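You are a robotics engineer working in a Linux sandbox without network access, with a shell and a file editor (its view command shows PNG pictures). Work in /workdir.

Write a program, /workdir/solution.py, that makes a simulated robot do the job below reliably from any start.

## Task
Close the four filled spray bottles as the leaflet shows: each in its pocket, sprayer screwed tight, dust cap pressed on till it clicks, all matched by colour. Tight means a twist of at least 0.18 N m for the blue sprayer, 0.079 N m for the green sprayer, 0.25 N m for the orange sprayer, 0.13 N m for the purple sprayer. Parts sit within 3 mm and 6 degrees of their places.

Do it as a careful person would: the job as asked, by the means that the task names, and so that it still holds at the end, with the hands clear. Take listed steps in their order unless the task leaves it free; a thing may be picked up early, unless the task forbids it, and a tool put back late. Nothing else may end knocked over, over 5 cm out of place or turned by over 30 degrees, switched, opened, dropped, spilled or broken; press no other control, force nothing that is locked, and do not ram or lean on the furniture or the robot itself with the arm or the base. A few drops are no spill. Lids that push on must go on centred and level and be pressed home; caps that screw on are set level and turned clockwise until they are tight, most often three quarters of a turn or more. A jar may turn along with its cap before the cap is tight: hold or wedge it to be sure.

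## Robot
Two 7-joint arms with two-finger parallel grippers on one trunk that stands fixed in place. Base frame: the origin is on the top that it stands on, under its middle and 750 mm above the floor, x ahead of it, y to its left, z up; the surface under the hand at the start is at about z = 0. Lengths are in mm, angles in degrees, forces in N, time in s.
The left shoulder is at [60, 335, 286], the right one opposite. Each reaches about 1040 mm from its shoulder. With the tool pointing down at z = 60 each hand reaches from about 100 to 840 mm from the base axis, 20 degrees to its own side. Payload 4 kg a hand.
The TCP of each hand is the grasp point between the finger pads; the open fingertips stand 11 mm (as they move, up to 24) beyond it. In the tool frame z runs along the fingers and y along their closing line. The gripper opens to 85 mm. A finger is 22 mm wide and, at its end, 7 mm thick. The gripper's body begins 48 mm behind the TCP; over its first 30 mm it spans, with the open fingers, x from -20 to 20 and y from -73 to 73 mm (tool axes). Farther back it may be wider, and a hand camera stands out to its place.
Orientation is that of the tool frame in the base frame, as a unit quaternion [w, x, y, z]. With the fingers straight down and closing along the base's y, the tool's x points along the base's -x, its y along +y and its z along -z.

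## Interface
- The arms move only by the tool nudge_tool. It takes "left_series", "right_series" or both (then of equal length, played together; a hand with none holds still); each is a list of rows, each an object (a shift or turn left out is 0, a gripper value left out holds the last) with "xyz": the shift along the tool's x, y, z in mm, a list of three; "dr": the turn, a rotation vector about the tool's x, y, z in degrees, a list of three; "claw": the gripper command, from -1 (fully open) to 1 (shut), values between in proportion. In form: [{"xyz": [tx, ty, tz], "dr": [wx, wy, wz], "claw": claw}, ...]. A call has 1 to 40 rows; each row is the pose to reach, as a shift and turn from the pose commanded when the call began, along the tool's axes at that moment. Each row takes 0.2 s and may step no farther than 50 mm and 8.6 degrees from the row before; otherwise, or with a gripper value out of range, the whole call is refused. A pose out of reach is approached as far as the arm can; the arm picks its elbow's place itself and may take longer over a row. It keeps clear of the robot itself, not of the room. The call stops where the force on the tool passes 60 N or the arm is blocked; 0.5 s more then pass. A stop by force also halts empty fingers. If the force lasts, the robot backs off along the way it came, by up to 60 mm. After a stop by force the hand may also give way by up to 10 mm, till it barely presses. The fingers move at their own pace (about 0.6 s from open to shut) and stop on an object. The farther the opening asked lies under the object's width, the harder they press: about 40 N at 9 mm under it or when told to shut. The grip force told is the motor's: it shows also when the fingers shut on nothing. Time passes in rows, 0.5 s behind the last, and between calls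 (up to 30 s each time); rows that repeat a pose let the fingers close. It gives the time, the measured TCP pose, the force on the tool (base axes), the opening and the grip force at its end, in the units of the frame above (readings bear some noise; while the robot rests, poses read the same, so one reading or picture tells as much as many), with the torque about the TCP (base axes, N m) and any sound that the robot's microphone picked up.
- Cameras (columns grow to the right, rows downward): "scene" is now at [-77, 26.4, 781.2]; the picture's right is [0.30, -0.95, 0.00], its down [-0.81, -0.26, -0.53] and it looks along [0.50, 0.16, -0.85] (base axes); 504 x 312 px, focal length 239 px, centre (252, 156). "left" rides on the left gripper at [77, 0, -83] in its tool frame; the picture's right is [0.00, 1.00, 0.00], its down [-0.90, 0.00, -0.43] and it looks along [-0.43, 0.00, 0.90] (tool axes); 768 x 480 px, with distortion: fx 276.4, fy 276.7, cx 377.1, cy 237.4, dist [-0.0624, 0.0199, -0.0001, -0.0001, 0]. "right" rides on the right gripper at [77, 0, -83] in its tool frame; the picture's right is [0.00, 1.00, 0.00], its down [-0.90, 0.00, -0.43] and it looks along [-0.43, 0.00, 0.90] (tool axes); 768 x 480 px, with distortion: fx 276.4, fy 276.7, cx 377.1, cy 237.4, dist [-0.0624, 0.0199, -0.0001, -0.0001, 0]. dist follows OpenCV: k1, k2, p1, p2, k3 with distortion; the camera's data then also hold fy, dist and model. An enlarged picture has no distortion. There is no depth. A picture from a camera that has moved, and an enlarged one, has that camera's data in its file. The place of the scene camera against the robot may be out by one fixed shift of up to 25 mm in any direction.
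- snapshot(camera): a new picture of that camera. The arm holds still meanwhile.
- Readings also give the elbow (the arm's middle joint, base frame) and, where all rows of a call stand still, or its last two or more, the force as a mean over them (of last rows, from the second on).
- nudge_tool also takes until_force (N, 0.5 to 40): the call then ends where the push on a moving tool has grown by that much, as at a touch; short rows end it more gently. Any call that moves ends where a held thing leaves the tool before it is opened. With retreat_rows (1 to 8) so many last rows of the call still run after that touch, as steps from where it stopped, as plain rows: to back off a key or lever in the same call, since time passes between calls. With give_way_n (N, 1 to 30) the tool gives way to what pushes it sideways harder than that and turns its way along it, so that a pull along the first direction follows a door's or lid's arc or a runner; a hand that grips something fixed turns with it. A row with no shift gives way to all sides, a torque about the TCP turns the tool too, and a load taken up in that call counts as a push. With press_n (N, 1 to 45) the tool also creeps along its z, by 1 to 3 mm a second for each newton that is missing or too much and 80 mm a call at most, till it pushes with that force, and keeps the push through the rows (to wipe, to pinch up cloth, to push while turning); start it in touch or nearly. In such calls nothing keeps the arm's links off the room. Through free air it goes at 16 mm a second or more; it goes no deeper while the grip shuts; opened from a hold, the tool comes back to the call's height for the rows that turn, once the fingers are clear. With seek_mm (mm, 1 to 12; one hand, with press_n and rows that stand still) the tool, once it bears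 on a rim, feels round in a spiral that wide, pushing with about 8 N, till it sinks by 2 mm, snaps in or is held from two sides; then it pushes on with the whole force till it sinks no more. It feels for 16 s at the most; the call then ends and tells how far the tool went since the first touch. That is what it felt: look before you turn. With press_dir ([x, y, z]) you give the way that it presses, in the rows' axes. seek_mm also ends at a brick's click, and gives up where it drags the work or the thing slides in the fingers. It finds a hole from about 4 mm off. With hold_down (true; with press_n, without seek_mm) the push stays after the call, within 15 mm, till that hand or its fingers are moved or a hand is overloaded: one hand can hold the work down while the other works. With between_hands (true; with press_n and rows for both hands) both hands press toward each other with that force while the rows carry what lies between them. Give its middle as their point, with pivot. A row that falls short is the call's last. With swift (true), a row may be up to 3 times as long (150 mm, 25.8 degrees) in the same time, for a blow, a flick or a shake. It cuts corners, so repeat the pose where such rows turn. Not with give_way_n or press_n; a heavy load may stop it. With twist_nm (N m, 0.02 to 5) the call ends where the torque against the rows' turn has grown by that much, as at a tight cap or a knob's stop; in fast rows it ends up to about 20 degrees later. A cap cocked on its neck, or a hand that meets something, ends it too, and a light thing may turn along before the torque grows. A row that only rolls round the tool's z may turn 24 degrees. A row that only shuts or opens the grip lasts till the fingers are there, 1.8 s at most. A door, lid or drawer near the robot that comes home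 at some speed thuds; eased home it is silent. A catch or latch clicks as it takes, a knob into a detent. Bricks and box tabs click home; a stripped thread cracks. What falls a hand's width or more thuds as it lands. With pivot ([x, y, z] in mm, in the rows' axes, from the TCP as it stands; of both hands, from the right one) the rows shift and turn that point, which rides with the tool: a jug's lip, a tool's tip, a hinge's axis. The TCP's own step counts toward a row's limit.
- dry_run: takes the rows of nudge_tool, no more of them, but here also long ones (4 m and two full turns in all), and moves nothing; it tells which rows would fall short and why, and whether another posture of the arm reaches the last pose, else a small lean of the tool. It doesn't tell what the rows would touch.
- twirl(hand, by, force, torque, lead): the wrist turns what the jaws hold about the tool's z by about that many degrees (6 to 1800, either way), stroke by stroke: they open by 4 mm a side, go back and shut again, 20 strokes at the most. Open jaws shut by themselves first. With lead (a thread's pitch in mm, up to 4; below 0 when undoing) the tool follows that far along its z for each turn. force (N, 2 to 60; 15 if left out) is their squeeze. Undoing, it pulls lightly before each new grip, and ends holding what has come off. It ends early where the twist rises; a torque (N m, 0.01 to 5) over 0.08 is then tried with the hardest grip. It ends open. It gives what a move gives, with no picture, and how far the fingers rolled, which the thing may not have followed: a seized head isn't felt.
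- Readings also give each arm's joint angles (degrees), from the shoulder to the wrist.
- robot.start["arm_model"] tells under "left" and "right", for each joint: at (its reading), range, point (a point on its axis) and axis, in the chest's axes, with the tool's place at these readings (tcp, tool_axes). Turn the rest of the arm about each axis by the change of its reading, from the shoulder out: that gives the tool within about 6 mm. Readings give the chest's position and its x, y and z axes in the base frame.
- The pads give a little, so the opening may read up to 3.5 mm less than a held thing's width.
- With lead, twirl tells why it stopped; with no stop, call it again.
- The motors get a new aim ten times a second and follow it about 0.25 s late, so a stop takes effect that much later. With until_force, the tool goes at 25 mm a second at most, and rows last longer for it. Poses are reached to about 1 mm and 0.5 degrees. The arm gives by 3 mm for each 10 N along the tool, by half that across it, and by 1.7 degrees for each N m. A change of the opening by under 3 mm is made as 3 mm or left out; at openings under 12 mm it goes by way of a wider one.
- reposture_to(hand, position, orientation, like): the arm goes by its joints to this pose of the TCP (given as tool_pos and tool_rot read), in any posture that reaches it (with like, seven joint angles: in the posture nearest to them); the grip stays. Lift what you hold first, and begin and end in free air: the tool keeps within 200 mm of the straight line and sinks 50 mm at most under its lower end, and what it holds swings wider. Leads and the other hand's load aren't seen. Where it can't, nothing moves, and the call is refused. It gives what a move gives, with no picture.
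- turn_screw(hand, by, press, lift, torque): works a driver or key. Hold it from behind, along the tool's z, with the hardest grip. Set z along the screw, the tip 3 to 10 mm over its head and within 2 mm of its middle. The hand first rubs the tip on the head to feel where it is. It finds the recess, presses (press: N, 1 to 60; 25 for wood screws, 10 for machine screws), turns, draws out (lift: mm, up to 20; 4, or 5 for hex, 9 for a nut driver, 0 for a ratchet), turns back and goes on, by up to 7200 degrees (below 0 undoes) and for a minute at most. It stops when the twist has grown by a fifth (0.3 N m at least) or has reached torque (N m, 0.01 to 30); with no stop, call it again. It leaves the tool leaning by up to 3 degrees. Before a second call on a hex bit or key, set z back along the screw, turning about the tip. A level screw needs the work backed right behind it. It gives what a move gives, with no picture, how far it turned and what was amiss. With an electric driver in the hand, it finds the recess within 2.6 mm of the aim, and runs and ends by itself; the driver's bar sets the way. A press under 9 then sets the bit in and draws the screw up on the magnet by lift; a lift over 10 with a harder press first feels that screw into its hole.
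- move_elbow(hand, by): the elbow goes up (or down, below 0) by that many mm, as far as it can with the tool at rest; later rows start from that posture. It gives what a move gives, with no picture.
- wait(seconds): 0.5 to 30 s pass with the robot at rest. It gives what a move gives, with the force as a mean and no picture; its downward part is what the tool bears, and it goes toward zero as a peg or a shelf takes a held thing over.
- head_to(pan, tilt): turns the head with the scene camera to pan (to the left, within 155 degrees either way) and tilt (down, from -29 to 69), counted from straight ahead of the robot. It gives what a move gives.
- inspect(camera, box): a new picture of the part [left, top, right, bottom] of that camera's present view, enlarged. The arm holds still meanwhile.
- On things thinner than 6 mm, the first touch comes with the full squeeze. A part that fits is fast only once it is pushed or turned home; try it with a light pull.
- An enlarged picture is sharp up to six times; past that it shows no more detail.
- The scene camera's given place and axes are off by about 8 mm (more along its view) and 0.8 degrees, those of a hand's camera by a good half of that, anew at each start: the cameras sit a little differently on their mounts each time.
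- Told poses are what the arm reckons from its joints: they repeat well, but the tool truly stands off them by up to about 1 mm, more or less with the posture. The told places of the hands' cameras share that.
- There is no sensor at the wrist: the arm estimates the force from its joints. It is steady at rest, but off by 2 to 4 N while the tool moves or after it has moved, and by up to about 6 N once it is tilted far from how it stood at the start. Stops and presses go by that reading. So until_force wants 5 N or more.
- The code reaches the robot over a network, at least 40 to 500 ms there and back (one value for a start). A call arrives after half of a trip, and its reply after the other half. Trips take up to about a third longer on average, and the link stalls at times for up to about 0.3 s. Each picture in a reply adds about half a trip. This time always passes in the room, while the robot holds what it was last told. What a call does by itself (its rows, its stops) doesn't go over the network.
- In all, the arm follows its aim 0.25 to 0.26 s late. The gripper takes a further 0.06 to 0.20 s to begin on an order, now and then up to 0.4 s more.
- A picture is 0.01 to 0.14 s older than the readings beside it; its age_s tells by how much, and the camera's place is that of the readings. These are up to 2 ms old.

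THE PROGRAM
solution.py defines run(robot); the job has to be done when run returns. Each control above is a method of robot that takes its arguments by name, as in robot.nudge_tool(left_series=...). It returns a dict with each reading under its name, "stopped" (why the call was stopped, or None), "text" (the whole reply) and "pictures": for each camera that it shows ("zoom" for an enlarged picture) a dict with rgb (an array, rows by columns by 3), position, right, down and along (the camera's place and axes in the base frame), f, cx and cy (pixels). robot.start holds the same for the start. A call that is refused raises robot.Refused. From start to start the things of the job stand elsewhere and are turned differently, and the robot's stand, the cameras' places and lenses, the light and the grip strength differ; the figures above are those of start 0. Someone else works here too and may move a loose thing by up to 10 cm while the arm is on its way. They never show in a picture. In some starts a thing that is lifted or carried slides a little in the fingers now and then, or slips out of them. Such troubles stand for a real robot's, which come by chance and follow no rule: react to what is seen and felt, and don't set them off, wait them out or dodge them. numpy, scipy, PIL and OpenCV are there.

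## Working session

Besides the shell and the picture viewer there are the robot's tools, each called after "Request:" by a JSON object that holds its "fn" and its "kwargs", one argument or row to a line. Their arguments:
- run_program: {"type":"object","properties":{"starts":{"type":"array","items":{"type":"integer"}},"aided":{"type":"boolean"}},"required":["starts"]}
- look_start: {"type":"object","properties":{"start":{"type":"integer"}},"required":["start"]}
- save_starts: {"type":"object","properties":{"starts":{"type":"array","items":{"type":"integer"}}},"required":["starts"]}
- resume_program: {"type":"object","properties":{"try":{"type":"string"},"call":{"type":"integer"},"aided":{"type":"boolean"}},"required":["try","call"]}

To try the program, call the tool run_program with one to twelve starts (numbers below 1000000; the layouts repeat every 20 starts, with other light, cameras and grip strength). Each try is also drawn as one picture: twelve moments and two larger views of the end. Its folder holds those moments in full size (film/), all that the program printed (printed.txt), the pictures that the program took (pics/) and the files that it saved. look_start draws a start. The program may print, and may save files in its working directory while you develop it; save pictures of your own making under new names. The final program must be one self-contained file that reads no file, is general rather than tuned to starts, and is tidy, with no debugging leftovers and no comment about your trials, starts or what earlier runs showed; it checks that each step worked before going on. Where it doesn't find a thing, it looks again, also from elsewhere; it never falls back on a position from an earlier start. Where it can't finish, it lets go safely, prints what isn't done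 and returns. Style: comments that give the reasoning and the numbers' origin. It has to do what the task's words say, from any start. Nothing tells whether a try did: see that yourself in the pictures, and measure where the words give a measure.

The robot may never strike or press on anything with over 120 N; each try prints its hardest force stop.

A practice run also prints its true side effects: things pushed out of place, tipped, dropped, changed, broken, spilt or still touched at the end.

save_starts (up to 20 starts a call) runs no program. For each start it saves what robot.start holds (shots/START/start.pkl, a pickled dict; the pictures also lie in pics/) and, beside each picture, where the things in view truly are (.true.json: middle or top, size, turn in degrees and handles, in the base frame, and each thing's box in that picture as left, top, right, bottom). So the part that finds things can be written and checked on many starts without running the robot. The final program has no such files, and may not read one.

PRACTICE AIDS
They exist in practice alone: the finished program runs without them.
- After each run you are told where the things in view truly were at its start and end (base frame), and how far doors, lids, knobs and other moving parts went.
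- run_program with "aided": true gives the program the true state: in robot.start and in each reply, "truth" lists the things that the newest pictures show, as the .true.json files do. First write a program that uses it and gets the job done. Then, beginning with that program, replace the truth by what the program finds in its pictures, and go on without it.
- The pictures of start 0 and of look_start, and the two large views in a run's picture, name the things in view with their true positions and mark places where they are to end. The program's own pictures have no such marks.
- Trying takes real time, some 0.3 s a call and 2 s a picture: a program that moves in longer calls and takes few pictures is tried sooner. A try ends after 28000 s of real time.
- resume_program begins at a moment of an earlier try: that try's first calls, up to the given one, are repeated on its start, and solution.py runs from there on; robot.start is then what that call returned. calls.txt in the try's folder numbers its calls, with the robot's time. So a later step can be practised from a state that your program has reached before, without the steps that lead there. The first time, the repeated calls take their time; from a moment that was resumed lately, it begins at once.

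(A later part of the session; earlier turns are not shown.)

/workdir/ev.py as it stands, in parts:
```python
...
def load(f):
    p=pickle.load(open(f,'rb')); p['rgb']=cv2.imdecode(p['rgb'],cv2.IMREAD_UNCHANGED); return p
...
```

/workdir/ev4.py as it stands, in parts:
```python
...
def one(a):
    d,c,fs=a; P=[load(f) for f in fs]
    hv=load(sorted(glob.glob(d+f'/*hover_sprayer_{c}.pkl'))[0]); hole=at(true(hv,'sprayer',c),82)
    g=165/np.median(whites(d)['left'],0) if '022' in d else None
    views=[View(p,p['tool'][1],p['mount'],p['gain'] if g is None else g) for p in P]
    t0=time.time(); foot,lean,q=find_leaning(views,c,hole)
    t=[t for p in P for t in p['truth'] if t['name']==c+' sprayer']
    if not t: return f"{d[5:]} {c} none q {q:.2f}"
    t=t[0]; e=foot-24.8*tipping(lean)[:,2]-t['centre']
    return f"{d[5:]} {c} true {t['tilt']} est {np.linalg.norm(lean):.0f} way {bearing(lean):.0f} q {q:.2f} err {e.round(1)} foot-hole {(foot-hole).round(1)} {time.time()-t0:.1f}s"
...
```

```bash
cd /workdir/runs; for d in 027_*; do echo == $d; grep "ASKEW\|STANDUP\|DROP\|RESULT\|SETBACK" $d/log.txt | sed "s/'centre'//; s/, 'foot_top_z.*//; s/np.float64//g" | cut -c1-170; done
```

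```text
== 027_start11
DROP green 57
ASKEW green [10.83  0.39  7.6 ] [53.02 -6.65  0.  ] 1.0 {: [371.0, 385.0, 76.0], 'yaw': -88.0, 'tilt': 55
STANDUP 0.25 [-0.42 23.1   6.24] [ -0.69 -16.73   1.72] 0.924085859352947 0.8839715486847024 [15.28  0.27  8.22]
ASKEW green [-1.24 -0.52 -0.58] [0.52 0.08 0.  ] 1.0 {: [380.0, 381.0, 57.0], 'yaw': -81.0, 'tilt': 0
RESULT green True
DROP green 60
ASKEW green [-1.43 -0.07  3.66] [25.17 -0.5   0.  ] 0.9 {: [368.0, 381.0, 63.0], 'yaw': -82.0, 'tilt': 25
STANDUP 0.0 [10.21 14.71  4.87] [ 10. -10.   0.] 0.5884626610856367 0.285714285714285 [0.55 0.13 6.26]
ASKEW green [-0.58 -0.37 -0.91] [ 0.61 -0.11  0.  ] 1.0 {: [380.0, 381.0, 57.0], 'yaw': -81.0, 'tilt': 0
RESULT green True
DROP green 47
ASKEW green [ 0.32 -0.93  3.42] [22.45  3.49  0.  ] 1.0 {: [371.0, 378.0, 62.0], 'yaw': -76.0, 'tilt': 23
STANDUP 0.0 [20.09 12.3   4.39] [ 20. -10.   0.] 0.49191844700517323 0.2857142857142861 [ 2.18 -0.4   5.64]
ASKEW green [-0.51 -1.22 -0.22] [ 0.99 -0.17  0.  ] 1.0 {: [380.0, 380.0, 57.0], 'yaw': -76.0, 'tilt': 0
RESULT green True
DROP purple 51
ASKEW purple [ 1.04 -3.03 -0.83] [0.37 0.11 0.  ] 1.0 {: [334.0, 374.0, 57.0], 'yaw': -79.0, 'tilt': 0
RESULT purple True
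DROP purple 64
ASKEW purple [-12.21  -0.28   7.86] [-49.6  -18.62   0.  ] 0.96 {: [341.0, 381.0, 76.0], 'yaw': -65.0, 'tilt': 54
STANDUP 0.5 [20.2  -2.98  0.46] [20.17 23.51  0.28] 0.1693848421418841 0.9403866167181445 [-18.61  -2.63   6.29]
ASKEW purple [ 2.18 -0.22 -0.58] [0.64 0.14 0.  ] 0.99 {: [337.0, 374.0, 57.0], 'yaw': -61.0, 'tilt': 0
RESULT purple True
DROP purple 63
ASKEW purple [-0.88  2.82 -0.25] [0.44 0.3  0.  ] 1.0 {: [336.0, 377.0, 57.0], 'yaw': -62.0, 'tilt': 0
RESULT purple True
DROP blue 68
ASKEW blue [-1.78  2.29 -0.04] [ 18.93 -16.12   0.  ] 1.0 {: [273.0, 382.0, 61.0], 'yaw': -91.0, 'tilt': 25
STANDUP 0.0 [118.17 -23.34   8.83] [120.   0.   0.] 0.7360342628588464 0.7802123492129885 [-1.14  1.74  9.24]
ASKEW blue [-1.91 -0.2  -0.69] [ 1.04 -0.55  0.  ] 0.99 {: [282.0, 372.0, 57.0], 'yaw': -91.0, 'tilt': 0
RESULT blue True
DROP blue 70
ASKEW blue [ 4.32 -0.87 -0.98] [ 1.01 -0.45  0.  ] 0.99 {: [287.0, 371.0, 57.0], 'yaw': -111.0, 'tilt': 0
RESULT blue True
DROP blue 55
ASKEW blue [  1.74 -11.51   8.55] [ 32.8  -45.72   0.  ] 0.99 {: [276.0, 377.0, 78.0], 'yaw': 7.0, 'tilt': 58
STANDUP 0.25 [120.2  -26.05   5.23] [120.56  15.99   1.43] 0.7580073234139532 0.9742501595242419 [  4.01 -15.27   8.3 ]
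ASKEW blue [  1.63 -10.18   8.38] [ 32.15 -44.4    0.  ] 0.99 {: [276.0, 378.0, 77.0], 'yaw': 6.0, 'tilt': 56
STANDUP 0.25 [120.28 -24.58   5.31] [120.58  16.36   1.46] 0.741759878831128 0.9757289166798421 [  3.92 -13.96   8.1 ]
ASKEW blue [ 2.66 -8.78  7.41] [ 30.21 -42.5    0.  ] 0.99 {: [278.0, 378.0, 76.0], 'yaw': 4.0, 'tilt': 53
STANDUP 0.25 [119.42 -31.92   5.03] [120.29   7.02   1.23] 0.9220401019598488 0.8182163051876887 [  4.43 -11.66   9.1 ]
ASKEW blue [ 2.99 -7.52  8.03] [ 29.75 -40.97   0.  ] 1.0 {: [278.0, 379.0, 75.0], 'yaw': 4.0, 'tilt': 52
STANDUP 0.25 [119.46 -30.37   5.36] [120.31   7.41   1.32] 0.8800011733510146 0.8192940269722919 [  4.78 -10.4    9.  ]
RESULT blue False
DROP orange 65
ASKEW orange [-3.94 -2.94  0.05] [16.51 17.2   0.  ] 1.0 {: [226.0, 355.0, 61.0], 'yaw': -87.0, 'tilt': 24
STANDUP 0.0 [-117.52  -33.05   -6.62] [-120.  -10.   -0.] 0.9610475699238604 0.9248541417313925 [-3.89 -3.3   9.82]
ASKEW orange [-1.82 -0.05 -0.99] [ 1.13 -0.7   0.  ] 1.0 {: [235.0, 366.0, 57.0], 'yaw': -90.0, 'tilt': 0
RESULT orange True
DROP orange 53
ASKEW orange [-1.32  0.35 -0.96] [ 1.06 -0.74  0.  ] 1.0 {: [235.0, 365.0, 57.0], 'yaw': -90.0, 'tilt': 0
RESULT orange True
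DROP orange 46
ASKEW orange [6.32 0.18 6.47] [ 42.14 -17.71   0.  ] 1.0 {: [224.0, 372.0, 73.0], 'yaw': -101.0, 'tilt': 47
STANDUP 0.75 [149.71 -25.38   5.7 ] [150.23 -14.04   4.18] 0.9327108719211871 0.9361604610738016 [ 9.33 -1.41  8.37]
ASKEW orange [-2.29 -0.02 -0.72] [ 1.14 -0.41  0.  ] 1.0 {: [233.0, 365.0, 57.0], 'yaw': -96.0, 'tilt': 0
RESULT orange True
== 027_start2
DROP green 68
ASKEW green [-10.46   4.21   7.23] [-52.58   1.65   0.  ] 0.94 {: [424.0, 404.0, 75.0], 'yaw': -82.0, 'tilt': 52
STANDUP 0.25 [ -0.11 -22.59  -1.55] [-0.17 16.85 -0.43] 0.7903350787946772 0.6741440103433751 [-14.92   4.24   6.32]
ASKEW green [ 1.79 -0.63  0.03] [ 1.15 -0.35  0.  ] 1.0 {: [417.0, 400.0, 57.0], 'yaw': -76.0, 'tilt': 0
RESULT green True
DROP green 60
ASKEW green [-11.56  -0.29   8.9 ] [-52.98  -8.26   0.  ] 0.9 {: [423.0, 404.0, 75.0], 'yaw': -69.0, 'tilt': 50
STANDUP 0.25 [ 19.32 -22.8   -9.71] [18.93 16.82 -2.68] 0.9729813045605931 0.6728341504221362 [-15.8   -1.63   9.5 ]
ASKEW green [-11.95  -2.42   7.44] [-53.38  -8.5    0.  ] 0.91 {: [424.0, 401.0, 75.0], 'yaw': -70.0, 'tilt': 53
STANDUP 0.5 [  9.8  -14.05  -0.8 ] [ 9.8  12.97 -0.44] 0.40208921629460787 0.5189905002316902 [-17.46  -3.37   5.93]
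ASKEW green [ 2.13 -3.18 -0.28] [ 1.18 -0.08  0.  ] 1.0 {: [419.0, 396.0, 57.0], 'yaw': -82.0, 'tilt': 0
RESULT green True
DROP green 49
ASKEW green [6.89 6.39 7.69] [46.78 25.31  0.  ] 0.99 {: [409.0, 392.0, 77.0], 'yaw': -69.0, 'tilt': 55
STANDUP 0.0 [39.25 22.31 10.01] [ 40. -30.   0.] 0.8924481676776247 0.969215068390161 [10.43  9.1   9.54]
ASKEW green [ 0.58  2.52 -0.32] [ 0.99 -0.41  0.  ] 1.0 {: [421.0, 399.0, 57.0], 'yaw': -75.0, 'tilt': 0
RESULT green True
DROP purple 53
ASKEW purple [14.19  2.27  7.4 ] [52.   -8.47  0.  ] 1.0 {: [359.0, 399.0, 77.0], 'yaw': -89.0, 'tilt': 55
STANDUP 0.25 [-19.28  21.93  -9.2 ] [-18.98 -17.04  -2.55] 0.8772382891635198 0.6667823042896441 [18.45  0.91  9.17]
ASKEW purple [-0.74  0.7  -0.74] [ 0.8  -0.27  0.  ] 1.0 {: [364.0, 394.0, 57.0], 'yaw': -88.0, 'tilt': 0
RESULT purple True
DROP purple 51
ASKEW purple [ 0.27 -0.21 -0.68] [ 0.76 -0.26  0.  ] 0.99 {: [365.0, 394.0, 57.0], 'yaw': -92.0, 'tilt': 0
RESULT purple True
DROP purple 46
ASKEW purple [-3.04  2.46 -0.46] [ 0.99 -0.38  0.  ] 1.0 {: [362.0, 396.0, 57.0], 'yaw': -96.0, 'tilt': 0
RESULT purple True
DROP blue 49
ASKEW blue [ 0.13 -2.75 -0.28] [ 1.04 -0.4   0.  ] 1.0 {: [318.0, 385.0, 57.0], 'yaw': -70.0, 'tilt': 0
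RESULT blue True
DROP blue 60
ASKEW blue [-0.71 -0.65 -0.55] [ 1.11 -0.15  0.  ] 1.0 {: [319.0, 384.0, 57.0], 'yaw': -72.0, 'tilt': 0
RESULT blue True
DROP blue 55
ASKEW blue [6.96 9.23 7.19] [41.17 35.98  0.  ] 0.98 {: [311.0, 379.0, 77.0], 'yaw': -56.0, 'tilt': 57
STANDUP 0.5 [48.13 14.24  7.44] [ 48.1  -12.91   4.16] 0.6198731355907654 0.8339086779897218 [10.67 13.4   7.22]
ASKEW blue [7.08 9.82 7.69] [40.82 36.68  0.  ] 0.98 {: [311.0, 379.0, 78.0], 'yaw': -55.0, 'tilt': 57
STANDUP 0.5 [48.31 14.51  6.8 ] [ 48.26 -12.76   3.8 ] 0.5805615678973459 0.8485825799694635 [10.78 13.99  7.01]
ASKEW blue [ 7.08 10.46  7.59] [40.53 37.22  0.  ] 0.98 {: [312.0, 379.0, 78.0], 'yaw': -54.0, 'tilt': 57
STANDUP 0.5 [48.45 14.72  6.3 ] [ 48.4  -12.66   3.51] 0.5887257303027195 0.8607069074767275 [10.76 14.63  6.84]
ASKEW blue [-2.14 -2.66 -0.09] [ 1.12 -0.43  0.  ] 1.0 {: [317.0, 381.0, 57.0], 'yaw': -60.0, 'tilt': 0
RESULT blue True
DROP orange 50
ASKEW orange [-1.54 -0.15 -1.75] [ 0.85 -0.51  0.  ] 1.0 {: [268.0, 379.0, 57.0], 'yaw': -82.0, 'tilt': 0
RESULT orange True
DROP orange 52
ASKEW orange [8.56 2.65 6.7 ] [ 49.13 -11.95   0.  ] 1.0 {: [258.0, 386.0, 75.0], 'yaw': -93.0, 'tilt': 52
STANDUP 0.5 [159.44 -30.27   5.66] [160.36  -5.14   2.71] 0.983721235991073 0.9898485703085975 [11.79  1.6   9.09]
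ASKEW orange [-3.68 -0.42 -0.62] [ 1.44 -0.55  0.  ] 1.0 {: [265.0, 378.0, 57.0], 'yaw': -87.0, 'tilt': 0
RESULT orange True
DROP orange 65
ASKEW orange [-2.69  2.7  -0.75] [ 1.63 -0.66  0.  ] 1.0 {: [264.0, 381.0, 57.0], 'yaw': -90.0, 'tilt': 0
RESULT orange True
== 027_start4
DROP green 63
ASKEW green [-11.51   5.53   8.8 ] [-55.42  22.71   0.  ] 0.82 {: [366.0, 466.0, 77.0], 'yaw': -84.0, 'tilt': 57
STANDUP 0.25 [151.45  19.52  -7.08] [151.19 -25.14  -2.2 ] 0.8493448056839584 0.8476196716454315 [-16.26   8.13   7.96]
ASKEW green [-11.8    5.6    8.84] [-54.84  23.63   0.  ] 0.8 {: [366.0, 466.0, 78.0], 'yaw': -85.0, 'tilt': 57
STANDUP 0.25 [151.26  19.44  -6.13] [151.03 -25.16  -1.9 ] 0.8480699441483485 0.8465517241166655 [-16.54   8.21   7.58]
ASKEW green [-10.71   5.03  10.84] [-61.13  26.71   0.  ] 0.9 {: [366.0, 466.0, 78.0], 'yaw': -85.0, 'tilt': 57
STANDUP 0.25 [158.82  16.64   3.45] [159.17 -33.35   1.24] 0.8984401228478991 0.9533446357531974 [-16.57   7.23   7.7 ]
ASKEW green [-1.25  0.91 -0.34] [0.75 0.07 0.  ] 1.0 {: [358.0, 469.0, 57.0], 'yaw': -68.0, 'tilt': 0
RESULT green True
DROP green 60
ASKEW green [-3.5   0.24  1.18] [ 19.79 -15.15   0.  ] 1.0 {: [347.0, 476.0, 61.0], 'yaw': -82.0, 'tilt': 25
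STANDUP 0.0 [-29.86  14.72   3.24] [-30. -10.   0.] 0.5887022571971897 0.5821398377788302 [-1.83 -0.84  5.61]
ASKEW green [-0.15  1.09  0.12] [ 0.96 -0.26  0.  ] 0.98 {: [358.0, 471.0, 57.0], 'yaw': -79.0, 'tilt': 0
RESULT green True
DROP green 55
ASKEW green [ 0.87 -4.22  0.57] [0.74 0.25 0.  ] 1.0 {: [359.0, 467.0, 57.0], 'yaw': -83.0, 'tilt': 0
RESULT green True
DROP purple 53
ASKEW purple [-1.08 -4.41 -0.52] [0.73 0.22 0.  ] 1.0 {: [308.0, 458.0, 57.0], 'yaw': -78.0, 'tilt': 0
RESULT purple True
DROP purple 64
ASKEW purple [-14.1    9.29   9.89] [-59.62  31.41   0.  ] 0.9 {: [313.0, 458.0, 80.0], 'yaw': -93.0, 'tilt': 62
STANDUP 0.25 [157.44  17.06   7.51] [158.19 -33.27   2.69] 0.9588008456559578 0.9533077389282224 [-19.92  11.54   7.73]
ASKEW purple [-14.17   9.3    9.81] [-58.18  30.38   0.  ] 0.88 {: [313.0, 458.0, 80.0], 'yaw': -93.0, 'tilt': 62
STANDUP 0.25 [150.81  15.61  -2.3 ] [150.55 -33.6   -0.82] 0.9112584503185138 0.9602976644403045 [-19.66  12.42   6.79]
ASKEW purple [-13.94   9.14  10.74] [-60.26  31.35   0.  ] 0.91 {: [313.0, 458.0, 80.0], 'yaw': -93.0, 'tilt': 62
STANDUP 0.25 [157.56  17.62   7.28] [158.25 -33.13   2.6 ] 0.9567625003028024 0.9490983147728554 [-19.73  11.37   7.73]
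ASKEW purple [-14.22   9.43   9.95] [-58.75  31.07   0.  ] 0.89 {: [313.0, 458.0, 80.0], 'yaw': -93.0, 'tilt': 62
STANDUP 0.25 [150.7   16.44  -2.03] [150.49 -33.39  -0.73] 0.9176995114552267 0.9543002245684103 [-19.66  12.54   6.84]
RESULT purple False
SETBACK blue the fingers met something beside the sprayer
SETBACK orange the sprayer does not sit in the fingers as it should
== 027_start9
DROP green 67
ASKEW green [-5.96 -4.15  0.39] [ 1.51 -0.02  0.  ] 0.99 {: [391.0, 434.0, 57.0], 'yaw': -112.0, 'tilt': 0
RESULT green True
DROP green 49
ASKEW green [19.75 -2.78  8.43] [57.26 -5.94  0.  ] 1.0 {: [390.0, 433.0, 79.0], 'yaw': -103.0, 'tilt': 60
STANDUP 0.5 [-8.56  7.49 -3.47] [ -8.73 -21.27  -2.11] 0.2994304236144922 0.6104212086307222 [26.34 -3.85  6.33]
ASKEW green [ 0.42 -0.55 -0.28] [ 0.96 -0.09  0.  ] 0.99 {: [393.0, 433.0, 57.0], 'yaw': -111.0, 'tilt': 0
RESULT green True
DROP green 49
ASKEW green [10.68  2.57  8.46] [55.05 -7.33  0.  ] 1.0 {: [384.0, 439.0, 77.0], 'yaw': -106.0, 'tilt': 57
STANDUP 0.25 [-17.39  14.66 -10.56] [-18.18 -26.39  -3.3 ] 0.8798861590044259 0.7594669841125217 [15.99  0.88  8.54]
ASKEW green [1.68 2.01 0.09] [ 0.9  -0.19  0.  ] 1.0 {: [395.0, 435.0, 57.0], 'yaw': -115.0, 'tilt': 0
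RESULT green True
DROP purple 60
ASKEW purple [-2.13 -3.01 -0.46] [0.86 0.13 0.  ] 1.0 {: [341.0, 441.0, 57.0], 'yaw': -107.0, 'tilt': 0
RESULT purple True
DROP purple 55
ASKEW purple [9.81 4.44 7.82] [48.88 21.92  0.  ] 1.0 {: [333.0, 437.0, 76.0], 'yaw': -95.0, 'tilt': 55
STANDUP 0.5 [28.75 13.38  4.83] [ 28.75 -13.32   2.7 ] 0.5351780960874476 0.8507674836711476 [14.72  7.15  6.38]
ASKEW purple [-1.58  0.1   0.83] [21.4  15.77  0.  ] 1.0 {: [331.0, 435.0, 61.0], 'yaw': -109.0, 'tilt': 26
STANDUP 0.0 [50.33 15.84  6.29] [ 50. -10.   0.] 0.6337748953635036 0.3957604762236917 [-0.14  1.51  7.03]
ASKEW purple [-0.1   0.02 -0.29] [0.77 0.12 0.  ] 0.99 {: [342.0, 441.0, 57.0], 'yaw': -113.0, 'tilt': 0
RESULT purple True
DROP purple 51
ASKEW purple [-0.18  0.58 -0.05] [ 0.87 -0.09  0.  ] 1.0 {: [342.0, 442.0, 57.0], 'yaw': -107.0, 'tilt': 0
RESULT purple True
DROP blue 64
ASKEW blue [-0.41 -0.13 -0.47] [ 1.1  -0.51  0.  ] 0.99 {: [295.0, 451.0, 57.0], 'yaw': -95.0, 'tilt': 0
RESULT blue True
DROP blue 72
ASKEW blue [-2.47  4.04  0.09] [ 1.42 -0.83  0.  ] 0.99 {: [294.0, 454.0, 57.0], 'yaw': -94.0, 'tilt': 0
RESULT blue True
DROP blue 66
ASKEW blue [-5.48  0.31  0.05] [ 1.44 -0.62  0.  ] 0.99 {: [290.0, 454.0, 57.0], 'yaw': -63.0, 'tilt': 0
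RESULT blue True
DROP orange 66
ASKEW orange [-17.31   2.79  10.25] [-61.04   7.81   0.  ] 0.77 {: [248.0, 458.0, 79.0], 'yaw': -98.0, 'tilt': 60
RESULT orange False
```

```bash
cd /workdir/runs && grep -A9 "STANDUP 0.25 \[120.2 " 027_start11/log.txt | cut -c1-190; grep -A9 "STANDUP 0.5 \[48.13" 027_start2/log.txt | cut -c1-190;  grep -A9 "STANDUP 0.25 \[157.44\|STANDUP 0.25 \[151.45" 027_start4/log.txt | cut -c1-190; grep -A9 "STANDUP 0.25 \[-0.42" 027_start11/log.txt | cut -c1-190
```

```text
STANDUP 0.25 [120.2  -26.05   5.23] [120.56  15.99   1.43] 0.7580073234139532 0.9742501595242419 [  4.01 -15.27   8.3 ]
  [408] l n10  [311.7, 353.3, 210.8] h60 l-13 j [-1, -2, -12, 130, 17, 51, -81] F [-1.2, 2.1, 0.8] Tz -0.16 w 36.0 0.0 ey 335 
  [411] l n10  [310.5, 334.4, 187.8] h120 l-26 j [6, 19, -12, 116, 18, 70, -150] F [0.3, 2.6, 0.9] Tz 0.06 w 36.0 0.0 ey 320 
  [413] l n4  [310.1, 334.8, 146.6] h120 l-26 j [8, 24, -11, 119, 19, 63, -152] F [-0.4, 2.8, 1.4] Tz 0.05 w 36.0 0.0 ey 313 
  [416] l n6 {'until_force': 6} [298.5, 347.8, 111.3] h120 l-26 j [7, 27, -9, 124, 22, 55, -154] F [0.6, 2.4, 0.4] Tz 0.0 w 36.0 0.0 ey 311 
  [417] l n1  [298.8, 347.8, 111.7] h121 l-26 j [7, 27, -9, 124, 22, 55, -154] F [0.5, 1.9, 1.7] Tz -0.07 w 21.6 43.9 ey 311 
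  [419] l n9 {'until_force': 8} [294.1, 356.4, 113.2] h120 l-11 j [-6, 18, -11, 132, 16, 42, -138] F [-2.3, 3.7, 0.6] Tz -0.12 w 21.6 44.1 ey 350 ['TOUCH']
  [421] l n1  [294.1, 356.1, 113.1] h120 l-11 j [-6, 18, -11, 132, 15, 42, -138] F [-1.8, 2.7, -0.1] Tz -0.13 w 35.6 0.1 ey 350 
  [422] l n4  [301.6, 349.6, 157.4] h120 l-11 j [-6, 12, -12, 127, 12, 52, -134] F [-1.0, 2.3, 0.7] Tz -0.14 w 35.6 0.1 ey 346 
  [424] l n2  [301.3, 350.1, 197.6] h120 l-11 j [-7, 8, -12, 123, 10, 60, -131] F [-1.5, 2.6, 0.7] Tz -0.17 w 35.6 0.1 ey 342 
STANDUP 0.5 [48.13 14.24  7.44] [ 48.1  -12.91   4.16] 0.6198731355907654 0.8339086779897218 [10.67 13.4   7.22]
  [388] l n9  [346.2, 403.5, 190.8] h48 l15 j [-28, 20, -16, 109, 3, 68, -36] F [-0.5, -1.7, -1.2] Tz 0.13 w 36.0 0.1 ey 402 
  [390] l n4  [346.7, 403.5, 150.5] h48 l14 j [-27, 24, -15, 113, 4, 60, -37] F [-2.1, -1.8, 1.6] Tz 0.1 w 36.0 0.4 ey 410 
  [391] l n7 {'until_force': 6} [346.8, 403.1, 150.2] h48 l14 j [-27, 23, -15, 113, 4, 60, -37] F [-0.2, -1.4, 2.1] Tz 0.09 w 36.0 0.1 ey 410 ['TOUCH']
  [392] l n1  [346.3, 403.9, 151.8] h48 l14 j [-27, 23, -15, 113, 4, 60, -37] F [0.2, -2.1, 3.0] Tz 0.0 w 10.0 0.1 ey 410 
  [394] l n1  [346.5, 404.0, 150.4] h48 l14 j [-27, 23, -15, 113, 4, 60, -37] F [-0.6, -1.6, 2.5] Tz 0.04 w 36.0 0.0 ey 410 
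  [395] l n4  [358.0, 408.1, 193.8] h48 l14 j [-27, 20, -15, 108, 3, 68, -36] F [-1.0, -1.8, -2.4] Tz 0.06 w 36.0 0.1 ey 401 
  [397] l n2  [358.4, 407.6, 233.7] h48 l14 j [-27, 17, -15, 103, 2, 75, -35] F [-1.2, -2.1, -1.7] Tz 0.09 w 36.0 0.0 ey 391 
  [399] l n9  [361.5, 363.9, 236.1] h-4 l7 j [-24, 10, -25, 111, 9, 67, -1] F [-0.5, -1.7, -0.8] Tz -0.04 w 85.2 0.1 ey 365 
  [402] l n9  [364.3, 323.7, 240.6] h-50 l0 j [-28, 6, -31, 114, 3, 60, 45] F [1.1, -0.6, -2.0] Tz 0.09 w 85.2 0.0 ey 354 
STANDUP 0.25 [151.45  19.52  -7.08] [151.19 -25.14  -2.2 ] 0.8493448056839584 0.8476196716454315 [-16.26   8.13   7.96]
  [66] l n12  [352.5, 474.5, 212.1] h76 l10 j [-46, 13, -13, 112, -7, 60, -39] F [0.1, -1.2, 2.1] Tz 0.0 w 36.4 0.1 ey 402 
  [68] l n12  [319.8, 479.9, 189.2] h151 l20 j [-50, 1, -2, 135, -30, 36, -81] F [1.6, -0.6, 1.8] Tz 0.14 w 36.4 0.1 ey 339 
  [70] l n3  [321.3, 479.5, 150.2] h152 l20 j [-55, 8, -8, 140, -39, 26, -72] F [0.5, -1.3, 2.9] Tz 0.1 w 36.4 0.4 ey 378 
  [71] l n7 {'until_force': 6} [321.3, 479.9, 149.8] h152 l20 j [-55, 8, -8, 140, -39, 26, -72] F [-0.5, -0.4, 5.3] Tz -0.05 w 36.4 0.1 ey 378 ['heard: click', 'TOUCH']
  [72] l n1  [321.5, 480.6, 150.4] h152 l20 j [-55, 8, -8, 139, -39, 26, -72] F [0.3, 0.3, 5.0] Tz -0.06 w 8.8 0.1 ey 378 
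  [74] l n1  [321.3, 480.9, 151.1] h152 l20 j [-55, 8, -8, 139, -38, 26, -72] F [-0.3, -0.8, -0.1] Tz -0.03 w 36.0 0.1 ey 377 
  [75] l n4  [305.6, 481.9, 190.4] h152 l20 j [-56, 0, -5, 136, -30, 37, -78] F [0.9, -1.9, -0.7] Tz 0.1 w 36.0 0.1 ey 332 
  [76] l n2  [305.4, 481.8, 230.6] h152 l20 j [-56, -5, -4, 131, -26, 46, -85] F [-1.6, 0.1, -1.3] Tz 0.03 w 36.0 0.2 ey 302 
  [79] l n11  [341.4, 455.9, 233.6] h80 l12 j [-46, 10, -11, 113, -11, 64, -40] F [-1.8, 0.2, 1.0] Tz 0.17 w 85.2 0.0 ey 383 
--
STANDUP 0.25 [157.44  17.06   7.51] [158.19 -33.27   2.69] 0.9588008456559578 0.9533077389282224 [-19.92  11.54   7.73]
  [243] l n13  [303.1, 472.4, 210.7] h82 l9 j [-52, 11, -20, 115, 0, 63, -50] F [0.7, -2.7, 1.6] Tz 0.0 w 36.4 0.0 ey 397 
  [246] l n12  [275.2, 484.4, 190.2] h158 l17 j [-61, 6, -4, 128, -23, 52, -84] F [-1.1, -1.6, 1.0] Tz 0.16 w 36.4 0.1 ey 374 
  [247] l n4  [274.8, 484.9, 149.9] h157 l17 j [-65, 12, -9, 132, -24, 43, -82] F [-1.1, -1.1, 3.9] Tz 0.28 w 36.4 0.1 ey 411 
  [249] l n7 {'until_force': 6} [277.5, 483.6, 144.8] h157 l17 j [-64, 13, -9, 132, -25, 42, -82] F [-1.6, -0.4, 3.9] Tz 0.07 w 36.4 0.9 ey 417 ['heard: click', 'TOUCH']
  [250] l n1  [277.0, 484.3, 146.1] h157 l17 j [-65, 13, -9, 132, -25, 42, -80] F [0.1, 0.8, 7.9] Tz -0.02 w 10.4 0.1 ey 415 
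  [252] l n1  [277.4, 484.2, 147.1] h157 l17 j [-64, 13, -9, 132, -25, 42, -81] F [-1.8, 0.1, -0.1] Tz 0.0 w 36.4 0.1 ey 415 
  [253] l n4  [266.0, 493.7, 186.7] h157 l17 j [-66, 7, -7, 128, -22, 52, -82] F [-1.8, -0.2, 0.1] Tz 0.09 w 36.4 0.1 ey 380 
  [254] l n2  [266.3, 493.5, 226.8] h157 l17 j [-66, 3, -6, 124, -20, 60, -85] F [-1.7, -0.5, 0.2] Tz 0.05 w 36.4 0.0 ey 350 
  [257] l n11  [296.8, 461.1, 230.7] h86 l11 j [-51, 10, -18, 113, -3, 69, -51] F [-1.3, 1.2, 1.1] Tz 0.14 w 85.2 0.0 ey 387 
STANDUP 0.25 [-0.42 23.1   6.24] [ -0.69 -16.73   1.72] 0.924085859352947 0.8839715486847024 [15.28  0.27  8.22]
  [85] l n5  [422.2, 375.0, 187.9] h-0 l23 j [10, 32, 17, 92, 0, 79, 8] F [-0.6, 1.7, 0.9] Tz -0.11 w 36.4 0.0 ey 297 
  [86] l n3  [420.4, 375.1, 148.5] h-1 l23 j [9, 35, 17, 95, -1, 73, 8] F [-1.1, 1.7, 2.0] Tz -0.06 w 36.4 0.0 ey 296 
  [89] l n6 {'until_force': 6} [405.8, 379.7, 111.6] h-1 l23 j [9, 37, 16, 100, -1, 66, 9] F [0.1, 3.3, 0.3] Tz 0.19 w 36.4 0.0 ey 297 
  [90] l n1  [406.0, 379.7, 111.9] h-1 l23 j [9, 37, 16, 100, -1, 66, 9] F [0.3, 3.5, 0.6] Tz 0.18 w 21.6 43.9 ey 297 
  [93] l n9 {'until_force': 8} [378.0, 381.3, 112.5] h-1 l-17 j [-9, 14, 2, 142, -15, 8, 26] F [-0.7, 0.0, -0.3] Tz -0.14 w 21.6 44.1 ey 351 
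  [94] l n1  [377.8, 381.2, 112.4] h-1 l-17 j [-9, 14, 2, 142, -15, 8, 26] F [-1.0, -0.2, -0.5] Tz -0.13 w 36.7 0.0 ey 351 
  [96] l n4  [364.6, 379.8, 156.3] h-1 l-17 j [-3, 4, 9, 140, -7, 20, 18] F [-1.9, 1.9, -0.8] Tz -0.28 w 36.7 0.1 ey 337 
  [98] l n2  [364.0, 380.0, 195.7] h-1 l-17 j [-2, -2, 9, 135, -2, 30, 14] F [-0.9, 0.1, 0.2] Tz -0.14 w 36.7 0.1 ey 335 
  [100] l n10  [426.4, 321.7, 239.8] h-50 l-0 j [3, 12, 3, 106, -1, 62, 50] F [-1.3, 0.8, 1.4] Tz -0.24 w 84.8 0.1 ey 330 
```

```bash
cd /workdir/runs && grep -H "RELOCATED\|SETBACK" 0{19,20,21,22,24,25,26}_*/log.txt | grep -v "blocked\|refused" | cut -c1-170 | uniq | head -70; grep -H "^BLOCK" 02[2456]_*/log.txt | cut -c1-120 | head -20
```

```text
021_start1/log.txt:SETBACK the {} sprayer onto its bottle purple it would not go in
021_start1/log.txt:RELOCATED sprayer purple [298.91 441.79  82.  ] [-0.1 -0.2  0.2]
021_start1/log.txt:SETBACK the {} sprayer onto its bottle blue it would not go in
021_start1/log.txt:RELOCATED sprayer blue [249.96 453.58  82.  ] [-0.   0.6  0.2]
021_start13/log.txt:SETBACK the {} sprayer screwed tight blue the sprayer does not sit on its bottle
021_start18/log.txt:SETBACK the {} sprayer screwed tight green the sprayer does not sit on its bottle
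021_start7/log.txt:SETBACK the {} sprayer screwed tight orange the sprayer does not sit on its bottle
022_start0/log.txt:SETBACK the {} sprayer screwed tight orange it did not get tight
022_start0/log.txt:SETBACK the {} cap pressed on purple the cap does not sit on its sprayer
022_start0/log.txt:SETBACK the {} cap pressed on purple the cap is nowhere to be seen standing
022_start0/log.txt:SETBACK the {} cap pressed on orange the cap does not sit on its sprayer
022_start0/log.txt:SETBACK the {} cap pressed on orange the cap is nowhere to be seen standing
022_start0/log.txt:SETBACK the {} cap pressed on green the cap does not sit on its sprayer
022_start0/log.txt:SETBACK the {} cap pressed on green the cap is nowhere to be seen standing
022_start0/log.txt:SETBACK the {} cap pressed on blue the cap does not sit on its sprayer
022_start0/log.txt:RELOCATED cap blue [339.27 255.73  82.  ] [  0.3  -2.3 -19.8]
022_start0/log.txt:SETBACK the {} cap pressed on blue the cap is not where it was
022_start0/log.txt:RELOCATED cap blue [339.41 255.58  82.  ] [  0.4  -2.4 -19.8]
022_start0/log.txt:SETBACK the {} cap pressed on blue the cap is not where it was
022_start0/log.txt:RELOCATED cap blue [339.09 255.69  82.  ] [  0.1  -2.3 -19.8]
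022_start0/log.txt:SETBACK the {} cap pressed on blue the cap is not where it was
022_start14/log.txt:SETBACK the {} bottle into its pocket purple the bottle does not stand in its pocket
022_start14/log.txt:RELOCATED bottle purple [185.56 184.45   8.  ] [-1.4  1.5  0.2]
022_start14/log.txt:SETBACK the {} sprayer screwed tight orange it did not get tight
022_start14/log.txt:SETBACK the {} cap pressed on purple the cap does not sit on its sprayer
022_start14/log.txt:RELOCATED cap purple [183.01 183.78  82.  ] [ -2.   -1.2 -19.8]
022_start14/log.txt:SETBACK the {} cap pressed on purple the sprayer is not to be seen
022_start14/log.txt:RELOCATED cap purple [183.05 183.35  82.  ] [ -1.9  -1.7 -19.8]
022_start14/log.txt:SETBACK the {} cap pressed on purple the sprayer is not to be seen
022_start14/log.txt:SETBACK the {} cap pressed on orange the cap does not sit on its sprayer
022_start14/log.txt:SETBACK the {} cap pressed on orange the cap is nowhere to be seen standing
022_start14/log.txt:RELOCATED cap orange [184.19 260.15  82.  ] [ -1.8   0.2 -19.8]
022_start14/log.txt:SETBACK the {} cap pressed on orange the cap is not where it was
022_start14/log.txt:SETBACK the {} cap pressed on green the cap does not sit on its sprayer
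022_start14/log.txt:RELOCATED cap green [257.69 182.87  82.  ] [ -2.3  -1.1 -19.8]
022_start14/log.txt:SETBACK the {} cap pressed on green the cap is not where it was
022_start14/log.txt:RELOCATED cap green [257.71 182.76  82.  ] [ -2.3  -1.2 -19.8]
022_start14/log.txt:SETBACK the {} cap pressed on green the cap is not where it was
022_start14/log.txt:RELOCATED cap green [257.72 182.77  82.  ] [ -2.3  -1.2 -19.8]
022_start14/log.txt:SETBACK the {} cap pressed on green the cap is not where it was
022_start14/log.txt:SETBACK the {} cap pressed on blue the cap does not sit on its sprayer
022_start14/log.txt:RELOCATED cap blue [259.1 257.3  82. ] [ -1.9  -0.7 -19.8]
022_start14/log.txt:SETBACK the {} cap pressed on blue the cap is not where it was
022_start14/log.txt:RELOCATED cap blue [259.28 257.14  82.  ] [ -1.7  -0.9 -19.8]
022_start14/log.txt:SETBACK the {} cap pressed on blue the cap is not where it was
022_start14/log.txt:RELOCATED cap blue [259.25 257.38  82.  ] [ -1.7  -0.6 -19.8]
022_start14/log.txt:SETBACK the {} cap pressed on blue the cap is not where it was
022_start15/log.txt:SETBACK the {} sprayer screwed tight orange it did not get tight
022_start15/log.txt:SETBACK the {} cap pressed on purple the cap does not sit on its sprayer
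022_start15/log.txt:RELOCATED cap purple [262.54 185.76  82.  ] [ -0.5  -0.2 -19.8]
022_start15/log.txt:SETBACK the {} cap pressed on purple the sprayer is not to be seen
022_start15/log.txt:RELOCATED cap purple [263.   185.86  82.  ] [ -1.   -0.1 -19.8]
022_start15/log.txt:SETBACK the {} cap pressed on purple the sprayer is not to be seen
022_start15/log.txt:RELOCATED cap purple [263.07 185.81  82.  ] [ -0.9  -0.2 -19.8]
022_start15/log.txt:SETBACK the {} cap pressed on purple the sprayer is not to be seen
022_start15/log.txt:SETBACK the {} cap pressed on green the cap does not sit on its sprayer
022_start15/log.txt:RELOCATED cap green [337.87 183.83  82.  ] [ -1.1  -0.2 -19.8]
022_start15/log.txt:SETBACK the {} cap pressed on green the cap is not where it was
022_start15/log.txt:SETBACK the {} cap pressed on green the cap is nowhere to be seen standing
022_start15/log.txt:SETBACK the {} cap pressed on blue the cap does not sit on its sprayer
022_start15/log.txt:RELOCATED cap blue [338.2  257.41  82.  ] [ -1.8  -1.6 -19.8]
022_start15/log.txt:SETBACK the {} cap pressed on blue the cap is not where it was
022_start15/log.txt:RELOCATED cap blue [338.56 257.51  82.  ] [ -1.4  -1.5 -19.8]
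022_start15/log.txt:SETBACK the {} cap pressed on blue the cap is not where it was
022_start15/log.txt:RELOCATED cap blue [338.45 257.42  82.  ] [ -1.5  -1.6 -19.8]
022_start15/log.txt:SETBACK the {} cap pressed on blue the cap is not where it was
022_start16/log.txt:SETBACK the {} sprayer screwed tight orange it did not get tight
022_start16/log.txt:SETBACK the {} cap pressed on purple the cap does not sit on its sprayer
022_start16/log.txt:RELOCATED cap purple [213.79 133.3   82.  ] [ -0.2  -0.7 -19.8]
022_start16/log.txt:SETBACK the {} cap pressed on purple the cap is not where it was
022_start14/log.txt:BLOCK 4 [222.9 221.5  30. ] [-1.5  0.6  0. ] -0.5
022_start14/log.txt:BLOCK 4 [223.  221.4  30. ] [0.6 0.3 0. ] 0.2
022_start14/log.txt:BLOCK 4 [222.6 222.3  30. ] [-0.4  0.9  0. ] -0.6
022_start14/log.txt:BLOCK 4 [222.6 222.4  30. ] [0.  0.1 0. ] 0.0
022_start14/log.txt:BLOCK 4 [222.6 222.2  30. ] [-0.  -0.2  0. ] -0.0
022_start14/log.txt:BLOCK 4 [223.  222.3  30. ] [0.4 0.  0. ] -0.0
022_start14/log.txt:BLOCK 4 [222.2 222.4  30. ] [-0.7  0.2  0. ] -0.0
022_start14/log.txt:BLOCK 4 [222.6 222.4  30. ] [ 0.4 -0.   0. ] 0.0
022_start15/log.txt:BLOCK 4 [301.2 223.5  30. ] [0.2 2.4 0. ] -0.9
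022_start15/log.txt:BLOCK 4 [300.9 223.5  30. ] [-0.2 -0.   0. ] 0.0
022_start15/log.txt:BLOCK 4 [301.2 223.6  30. ] [0.3 0.1 0. ] 0.0
022_start15/log.txt:BLOCK 3 [301.1 223.6  30. ] [-0.2 -0.   0. ] 0.0
022_start15/log.txt:BLOCK 4 [301.  223.7  30. ] [-0.1  0.1  0. ] -0.0
022_start15/log.txt:BLOCK 4 [301.  223.6  30. ] [ 0.  -0.1  0. ] -0.0
022_start15/log.txt:BLOCK 4 [301.1 223.7  30. ] [0.  0.2 0. ] -0.0
022_start15/log.txt:BLOCK 3 [300.9 223.8  30. ] [-0.2  0.   0. ] 0.1
022_start15/log.txt:BLOCK 3 [301.2 223.8  30. ] [0.3 0.  0. ] -0.0
022_start17/log.txt:BLOCK 4 [302.2 221.   30. ] [0.1 1.4 0. ] -0.4
022_start17/log.txt:BLOCK 4 [302.3 220.9  30. ] [ 0.1 -0.1  0. ] -0.1
022_start17/log.txt:BLOCK 4 [302.3 221.   30. ] [-0.   0.1  0. ] 0.0
```

```bash
cd /workdir/runs && grep -H "SETBACK" 0{19,20,21,22,24,25,26}_*/log.txt | grep -v "blocked\|refused\|022.*cap pressed\|did not get tight" | cut -c1-170 | uniq; cat > ../mv.py <<'E'
import pickle,glob,sys,numpy as np,collections
for d in sorted(sum((glob.glob(a+'_*') for a in sys.argv[1:]),[])):
    first={}; out={}
    for f in sorted(glob.glob(d+'/[0-9]*.pkl')):
        for t in pickle.load(open(f,'rb')).get('truth') or []:
            n=t['name']; c=np.array(t['centre'])
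            if n in('dust cap','sprayer') or 'button' in n: continue
            if n in first and np.linalg.norm(c-first[n])>12 and abs(c[2]-first[n][2])<2 and n not in out: out[n]=(f.split('/')[-1],(c-first[n]).tolist())
            first.setdefault(n,c)
    out={k:v for k,v in out.items()}
    if out: print(d,out)
E
python3 ../mv.py 019 020 021 022 024 025 026 2>&1 | cut -c1-400
```

```text
021_start1/log.txt:SETBACK the {} sprayer onto its bottle purple it would not go in
021_start1/log.txt:SETBACK the {} sprayer onto its bottle blue it would not go in
021_start13/log.txt:SETBACK the {} sprayer screwed tight blue the sprayer does not sit on its bottle
021_start18/log.txt:SETBACK the {} sprayer screwed tight green the sprayer does not sit on its bottle
021_start7/log.txt:SETBACK the {} sprayer screwed tight orange the sprayer does not sit on its bottle
022_start14/log.txt:SETBACK the {} bottle into its pocket purple the bottle does not stand in its pocket
022_start27/log.txt:SETBACK the {} bottle into its pocket purple stopped in row 5 (right hand): the held thing left the tool; the commanded pose is now the measured one
022_start27/log.txt:SETBACK the {} sprayer onto its bottle purple stopped in row 5 (left hand): the held thing left the tool; the commanded pose is now the measured one
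022_start27/log.txt:SETBACK the {} sprayer onto its bottle purple the sprayer is nowhere to be seen standing
022_start5/log.txt:SETBACK the {} bottle into its pocket purple the bottle is not where it was
022_start5/log.txt:SETBACK the {} bottle into its pocket purple the bottle is nowhere to be seen standing
022_start5/log.txt:SETBACK the {} bottle into its pocket green the bottle is not where it was
022_start5/log.txt:SETBACK the {} bottle into its pocket green the bottle is nowhere to be seen standing
024_start52/log.txt:SETBACK the blue bottle into its pocket stopped in row 5 (right hand): the held thing left the tool; the commanded pose is now the measured one
025_start67/log.txt:SETBACK the blue sprayer onto its bottle the collar would not go over the neck
025_start73/log.txt:SETBACK the orange bottle into its pocket stopped in row 5 (right hand): the held thing left the tool; the commanded pose is now the measured one
025_start73/log.txt:SETBACK the orange bottle into its pocket stopped in row 4 (right hand): the held thing left the tool; the commanded pose is now the measured one
026_start91/log.txt:SETBACK the purple bottle into its pocket stopped in row 11 (right hand): the held thing left the tool; the commanded pose is now the measured one
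026_start91/log.txt:SETBACK the purple bottle into its pocket the bottle is nowhere to be seen standing
019_start3 {'capping block': ('006_shifted.pkl', [35.0, 2.0, 0.0]), 'spray bottle': ('012_hover_bottle_blue.pkl', [77.0, -29.0, 0.0]), 'fresh cleaner bottle': ('013_lifted_bottle_blue.pkl', [14.0, 3.0, 0.0])}
021_start14 {'capping block': ('006_shifted.pkl', [21.0, 1.0, 0.0])}
021_start18 {'capping block': ('006_shifted.pkl', [36.0, 0.0, 0.0])}
021_start7 {'spray bottle': ('011_hover_bottle_blue.pkl', [77.0, -29.0, 0.0]), 'label': ('011_hover_bottle_blue.pkl', [0.0, -34.0, 0.0])}
022_start14 {'capping block': ('006_shifted.pkl', [22.0, 1.0, 0.0])}
022_start15 {'spray bottle': ('017_gripped_bottle_orange.pkl', [77.0, -29.0, 0.0])}
022_start17 {'spray bottle': ('048_gripped_sprayer_orange.pkl', [77.0, -29.0, 0.0])}
022_start3 {'capping block': ('006_shifted.pkl', [36.0, 0.0, 0.0])}
022_start38 {'capping block': ('006_shifted.pkl', [39.0, 0.0, 0.0])}
022_start8 {'spray bottle': ('011_hover_bottle_blue.pkl', [77.0, -29.0, 0.0])}
024_start46 {'spray bottle': ('048_gripped_sprayer_orange.pkl', [77.0, -29.0, 0.0])}
024_start49 {'spray bottle': ('011_hover_bottle_blue.pkl', [77.0, -29.0, 0.0])}
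024_start58 {'capping block': ('006_shifted.pkl', [38.0, 0.0, 0.0])}
025_start63 {'capping block': ('006_shifted.pkl', [35.0, 2.0, 0.0])}
025_start67 {'spray bottle': ('011_hover_bottle_blue.pkl', [77.0, -29.0, 0.0])}
025_start69 {'spray bottle': ('011_hover_bottle_blue.pkl', [77.0, -29.0, 0.0])}
025_start73 {'spray bottle': ('011_hover_bottle_blue.pkl', [77.0, -29.0, 0.0])}
025_start78 {'capping block': ('006_shifted.pkl', [37.0, -1.0, 0.0])}
026_start88 {'spray bottle': ('011_hover_bottle_blue.pkl', [77.0, -29.0, 0.0])}
026_start89 {'spray bottle': ('011_hover_bottle_blue.pkl', [77.0, -29.0, 0.0]), 'label': ('011_hover_bottle_blue.pkl', [0.0, -34.0, 0.0])}
026_start90 {'spray bottle': ('048_gripped_sprayer_orange.pkl', [77.0, -29.0, 0.0])}
026_start98 {'capping block': ('006_shifted.pkl', [36.0, 1.0, 0.0])}
```

```bash
cd /workdir/runs && grep "FIND\|SETBACK\|PIC\|CALIB" 022_start5/log.txt | head -50 | cut -c1-200
```

```text
PIC 1 survey
PIC 2 calib
PIC 3 calib
PIC 4 calib
PIC 5 calib
CALIB right [-0.11  3.28  3.84 -0.17 -0.06  0.13] [302.9 221.5  30. ] 16 0.484 [-0.1 -0.  -0.2  0.   0.  -0.1 -0.2 -0.2  0.3  0.2  0.2  0.1] {'centre': [302.0, 220.0, 15.0], 'yaw': -90.0, 'tilt': 0, '
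PIC 6 calib
PIC 7 calib
PIC 8 calib
PIC 9 calib
CALIB left [ 0.68  2.64 -5.12 -0.03  0.13 -0.11] [302.2 220.7  30. ] 16 0.303 [ 0.  -0.2 -0.  -0.   0.2 -0.1 -0.  -0.2 -0.   0.   0.2  0.1] {'centre': [302.0, 220.0, 15.0], 'yaw': -90.0, 'tilt': 0, 'f
PIC 10 survey_bottle
FIND bottle blue [297.   47.7   4. ] 0.86 err [-0.   0.7  0.2]
FIND bottle green
FIND bottle orange [303.  -12.8   4. ] 0.83 err [ 0.  -0.8  0.2]
FIND bottle purple
PIC 11 survey_bottle
FIND bottle green
FIND bottle purple [402.7  -4.6   4. ] 0.6 err [ 2.7 -1.6  0.2]
PIC 12 survey_bottle
FIND bottle green
PIC 13 survey_bottle
FIND bottle green [556.3   3.2   4. ] 0.6 err [162.3 -53.8   0.2]
PIC 14 hover_bottle_blue
FIND bottle blue [297.4  48.4   4. ] 0.82 err [0.4 1.4 0.2]
PIC 15 gripped_bottle_blue
PIC 16 lifted_bottle_blue
FIND bottle orange
FIND bottle green [395.2  58.    4. ] 0.66 err [1.2 1.  0.2]
FIND bottle purple
PIC 17 over_bottle_blue
PIC 18 seated_blue
FIND bottle blue [339.4 258.6   8. ] 0.89 err [0.4 0.6 0.2]
PIC 19 hover_bottle_orange
FIND bottle orange [303.4 -12.    4. ] 0.93 err [0.4 0.  0.2]
PIC 20 gripped_bottle_orange
PIC 21 lifted_bottle_orange
FIND bottle green [395.2  58.4   4. ] 0.63 err [1.2 1.4 0.2]
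FIND bottle purple
PIC 22 over_bottle_orange
PIC 23 seated_orange
FIND bottle orange [264.4 258.8   8. ] 0.9 err [-0.6  0.8  0.2]
PIC 24 hover_bottle_purple
FIND bottle purple
SETBACK the {} bottle into its pocket purple the bottle is not where it was
PIC 25 setback
PIC 26 relocate_bottle_purple
FIND bottle purple
FIND bottle purple
FIND bottle purple
```

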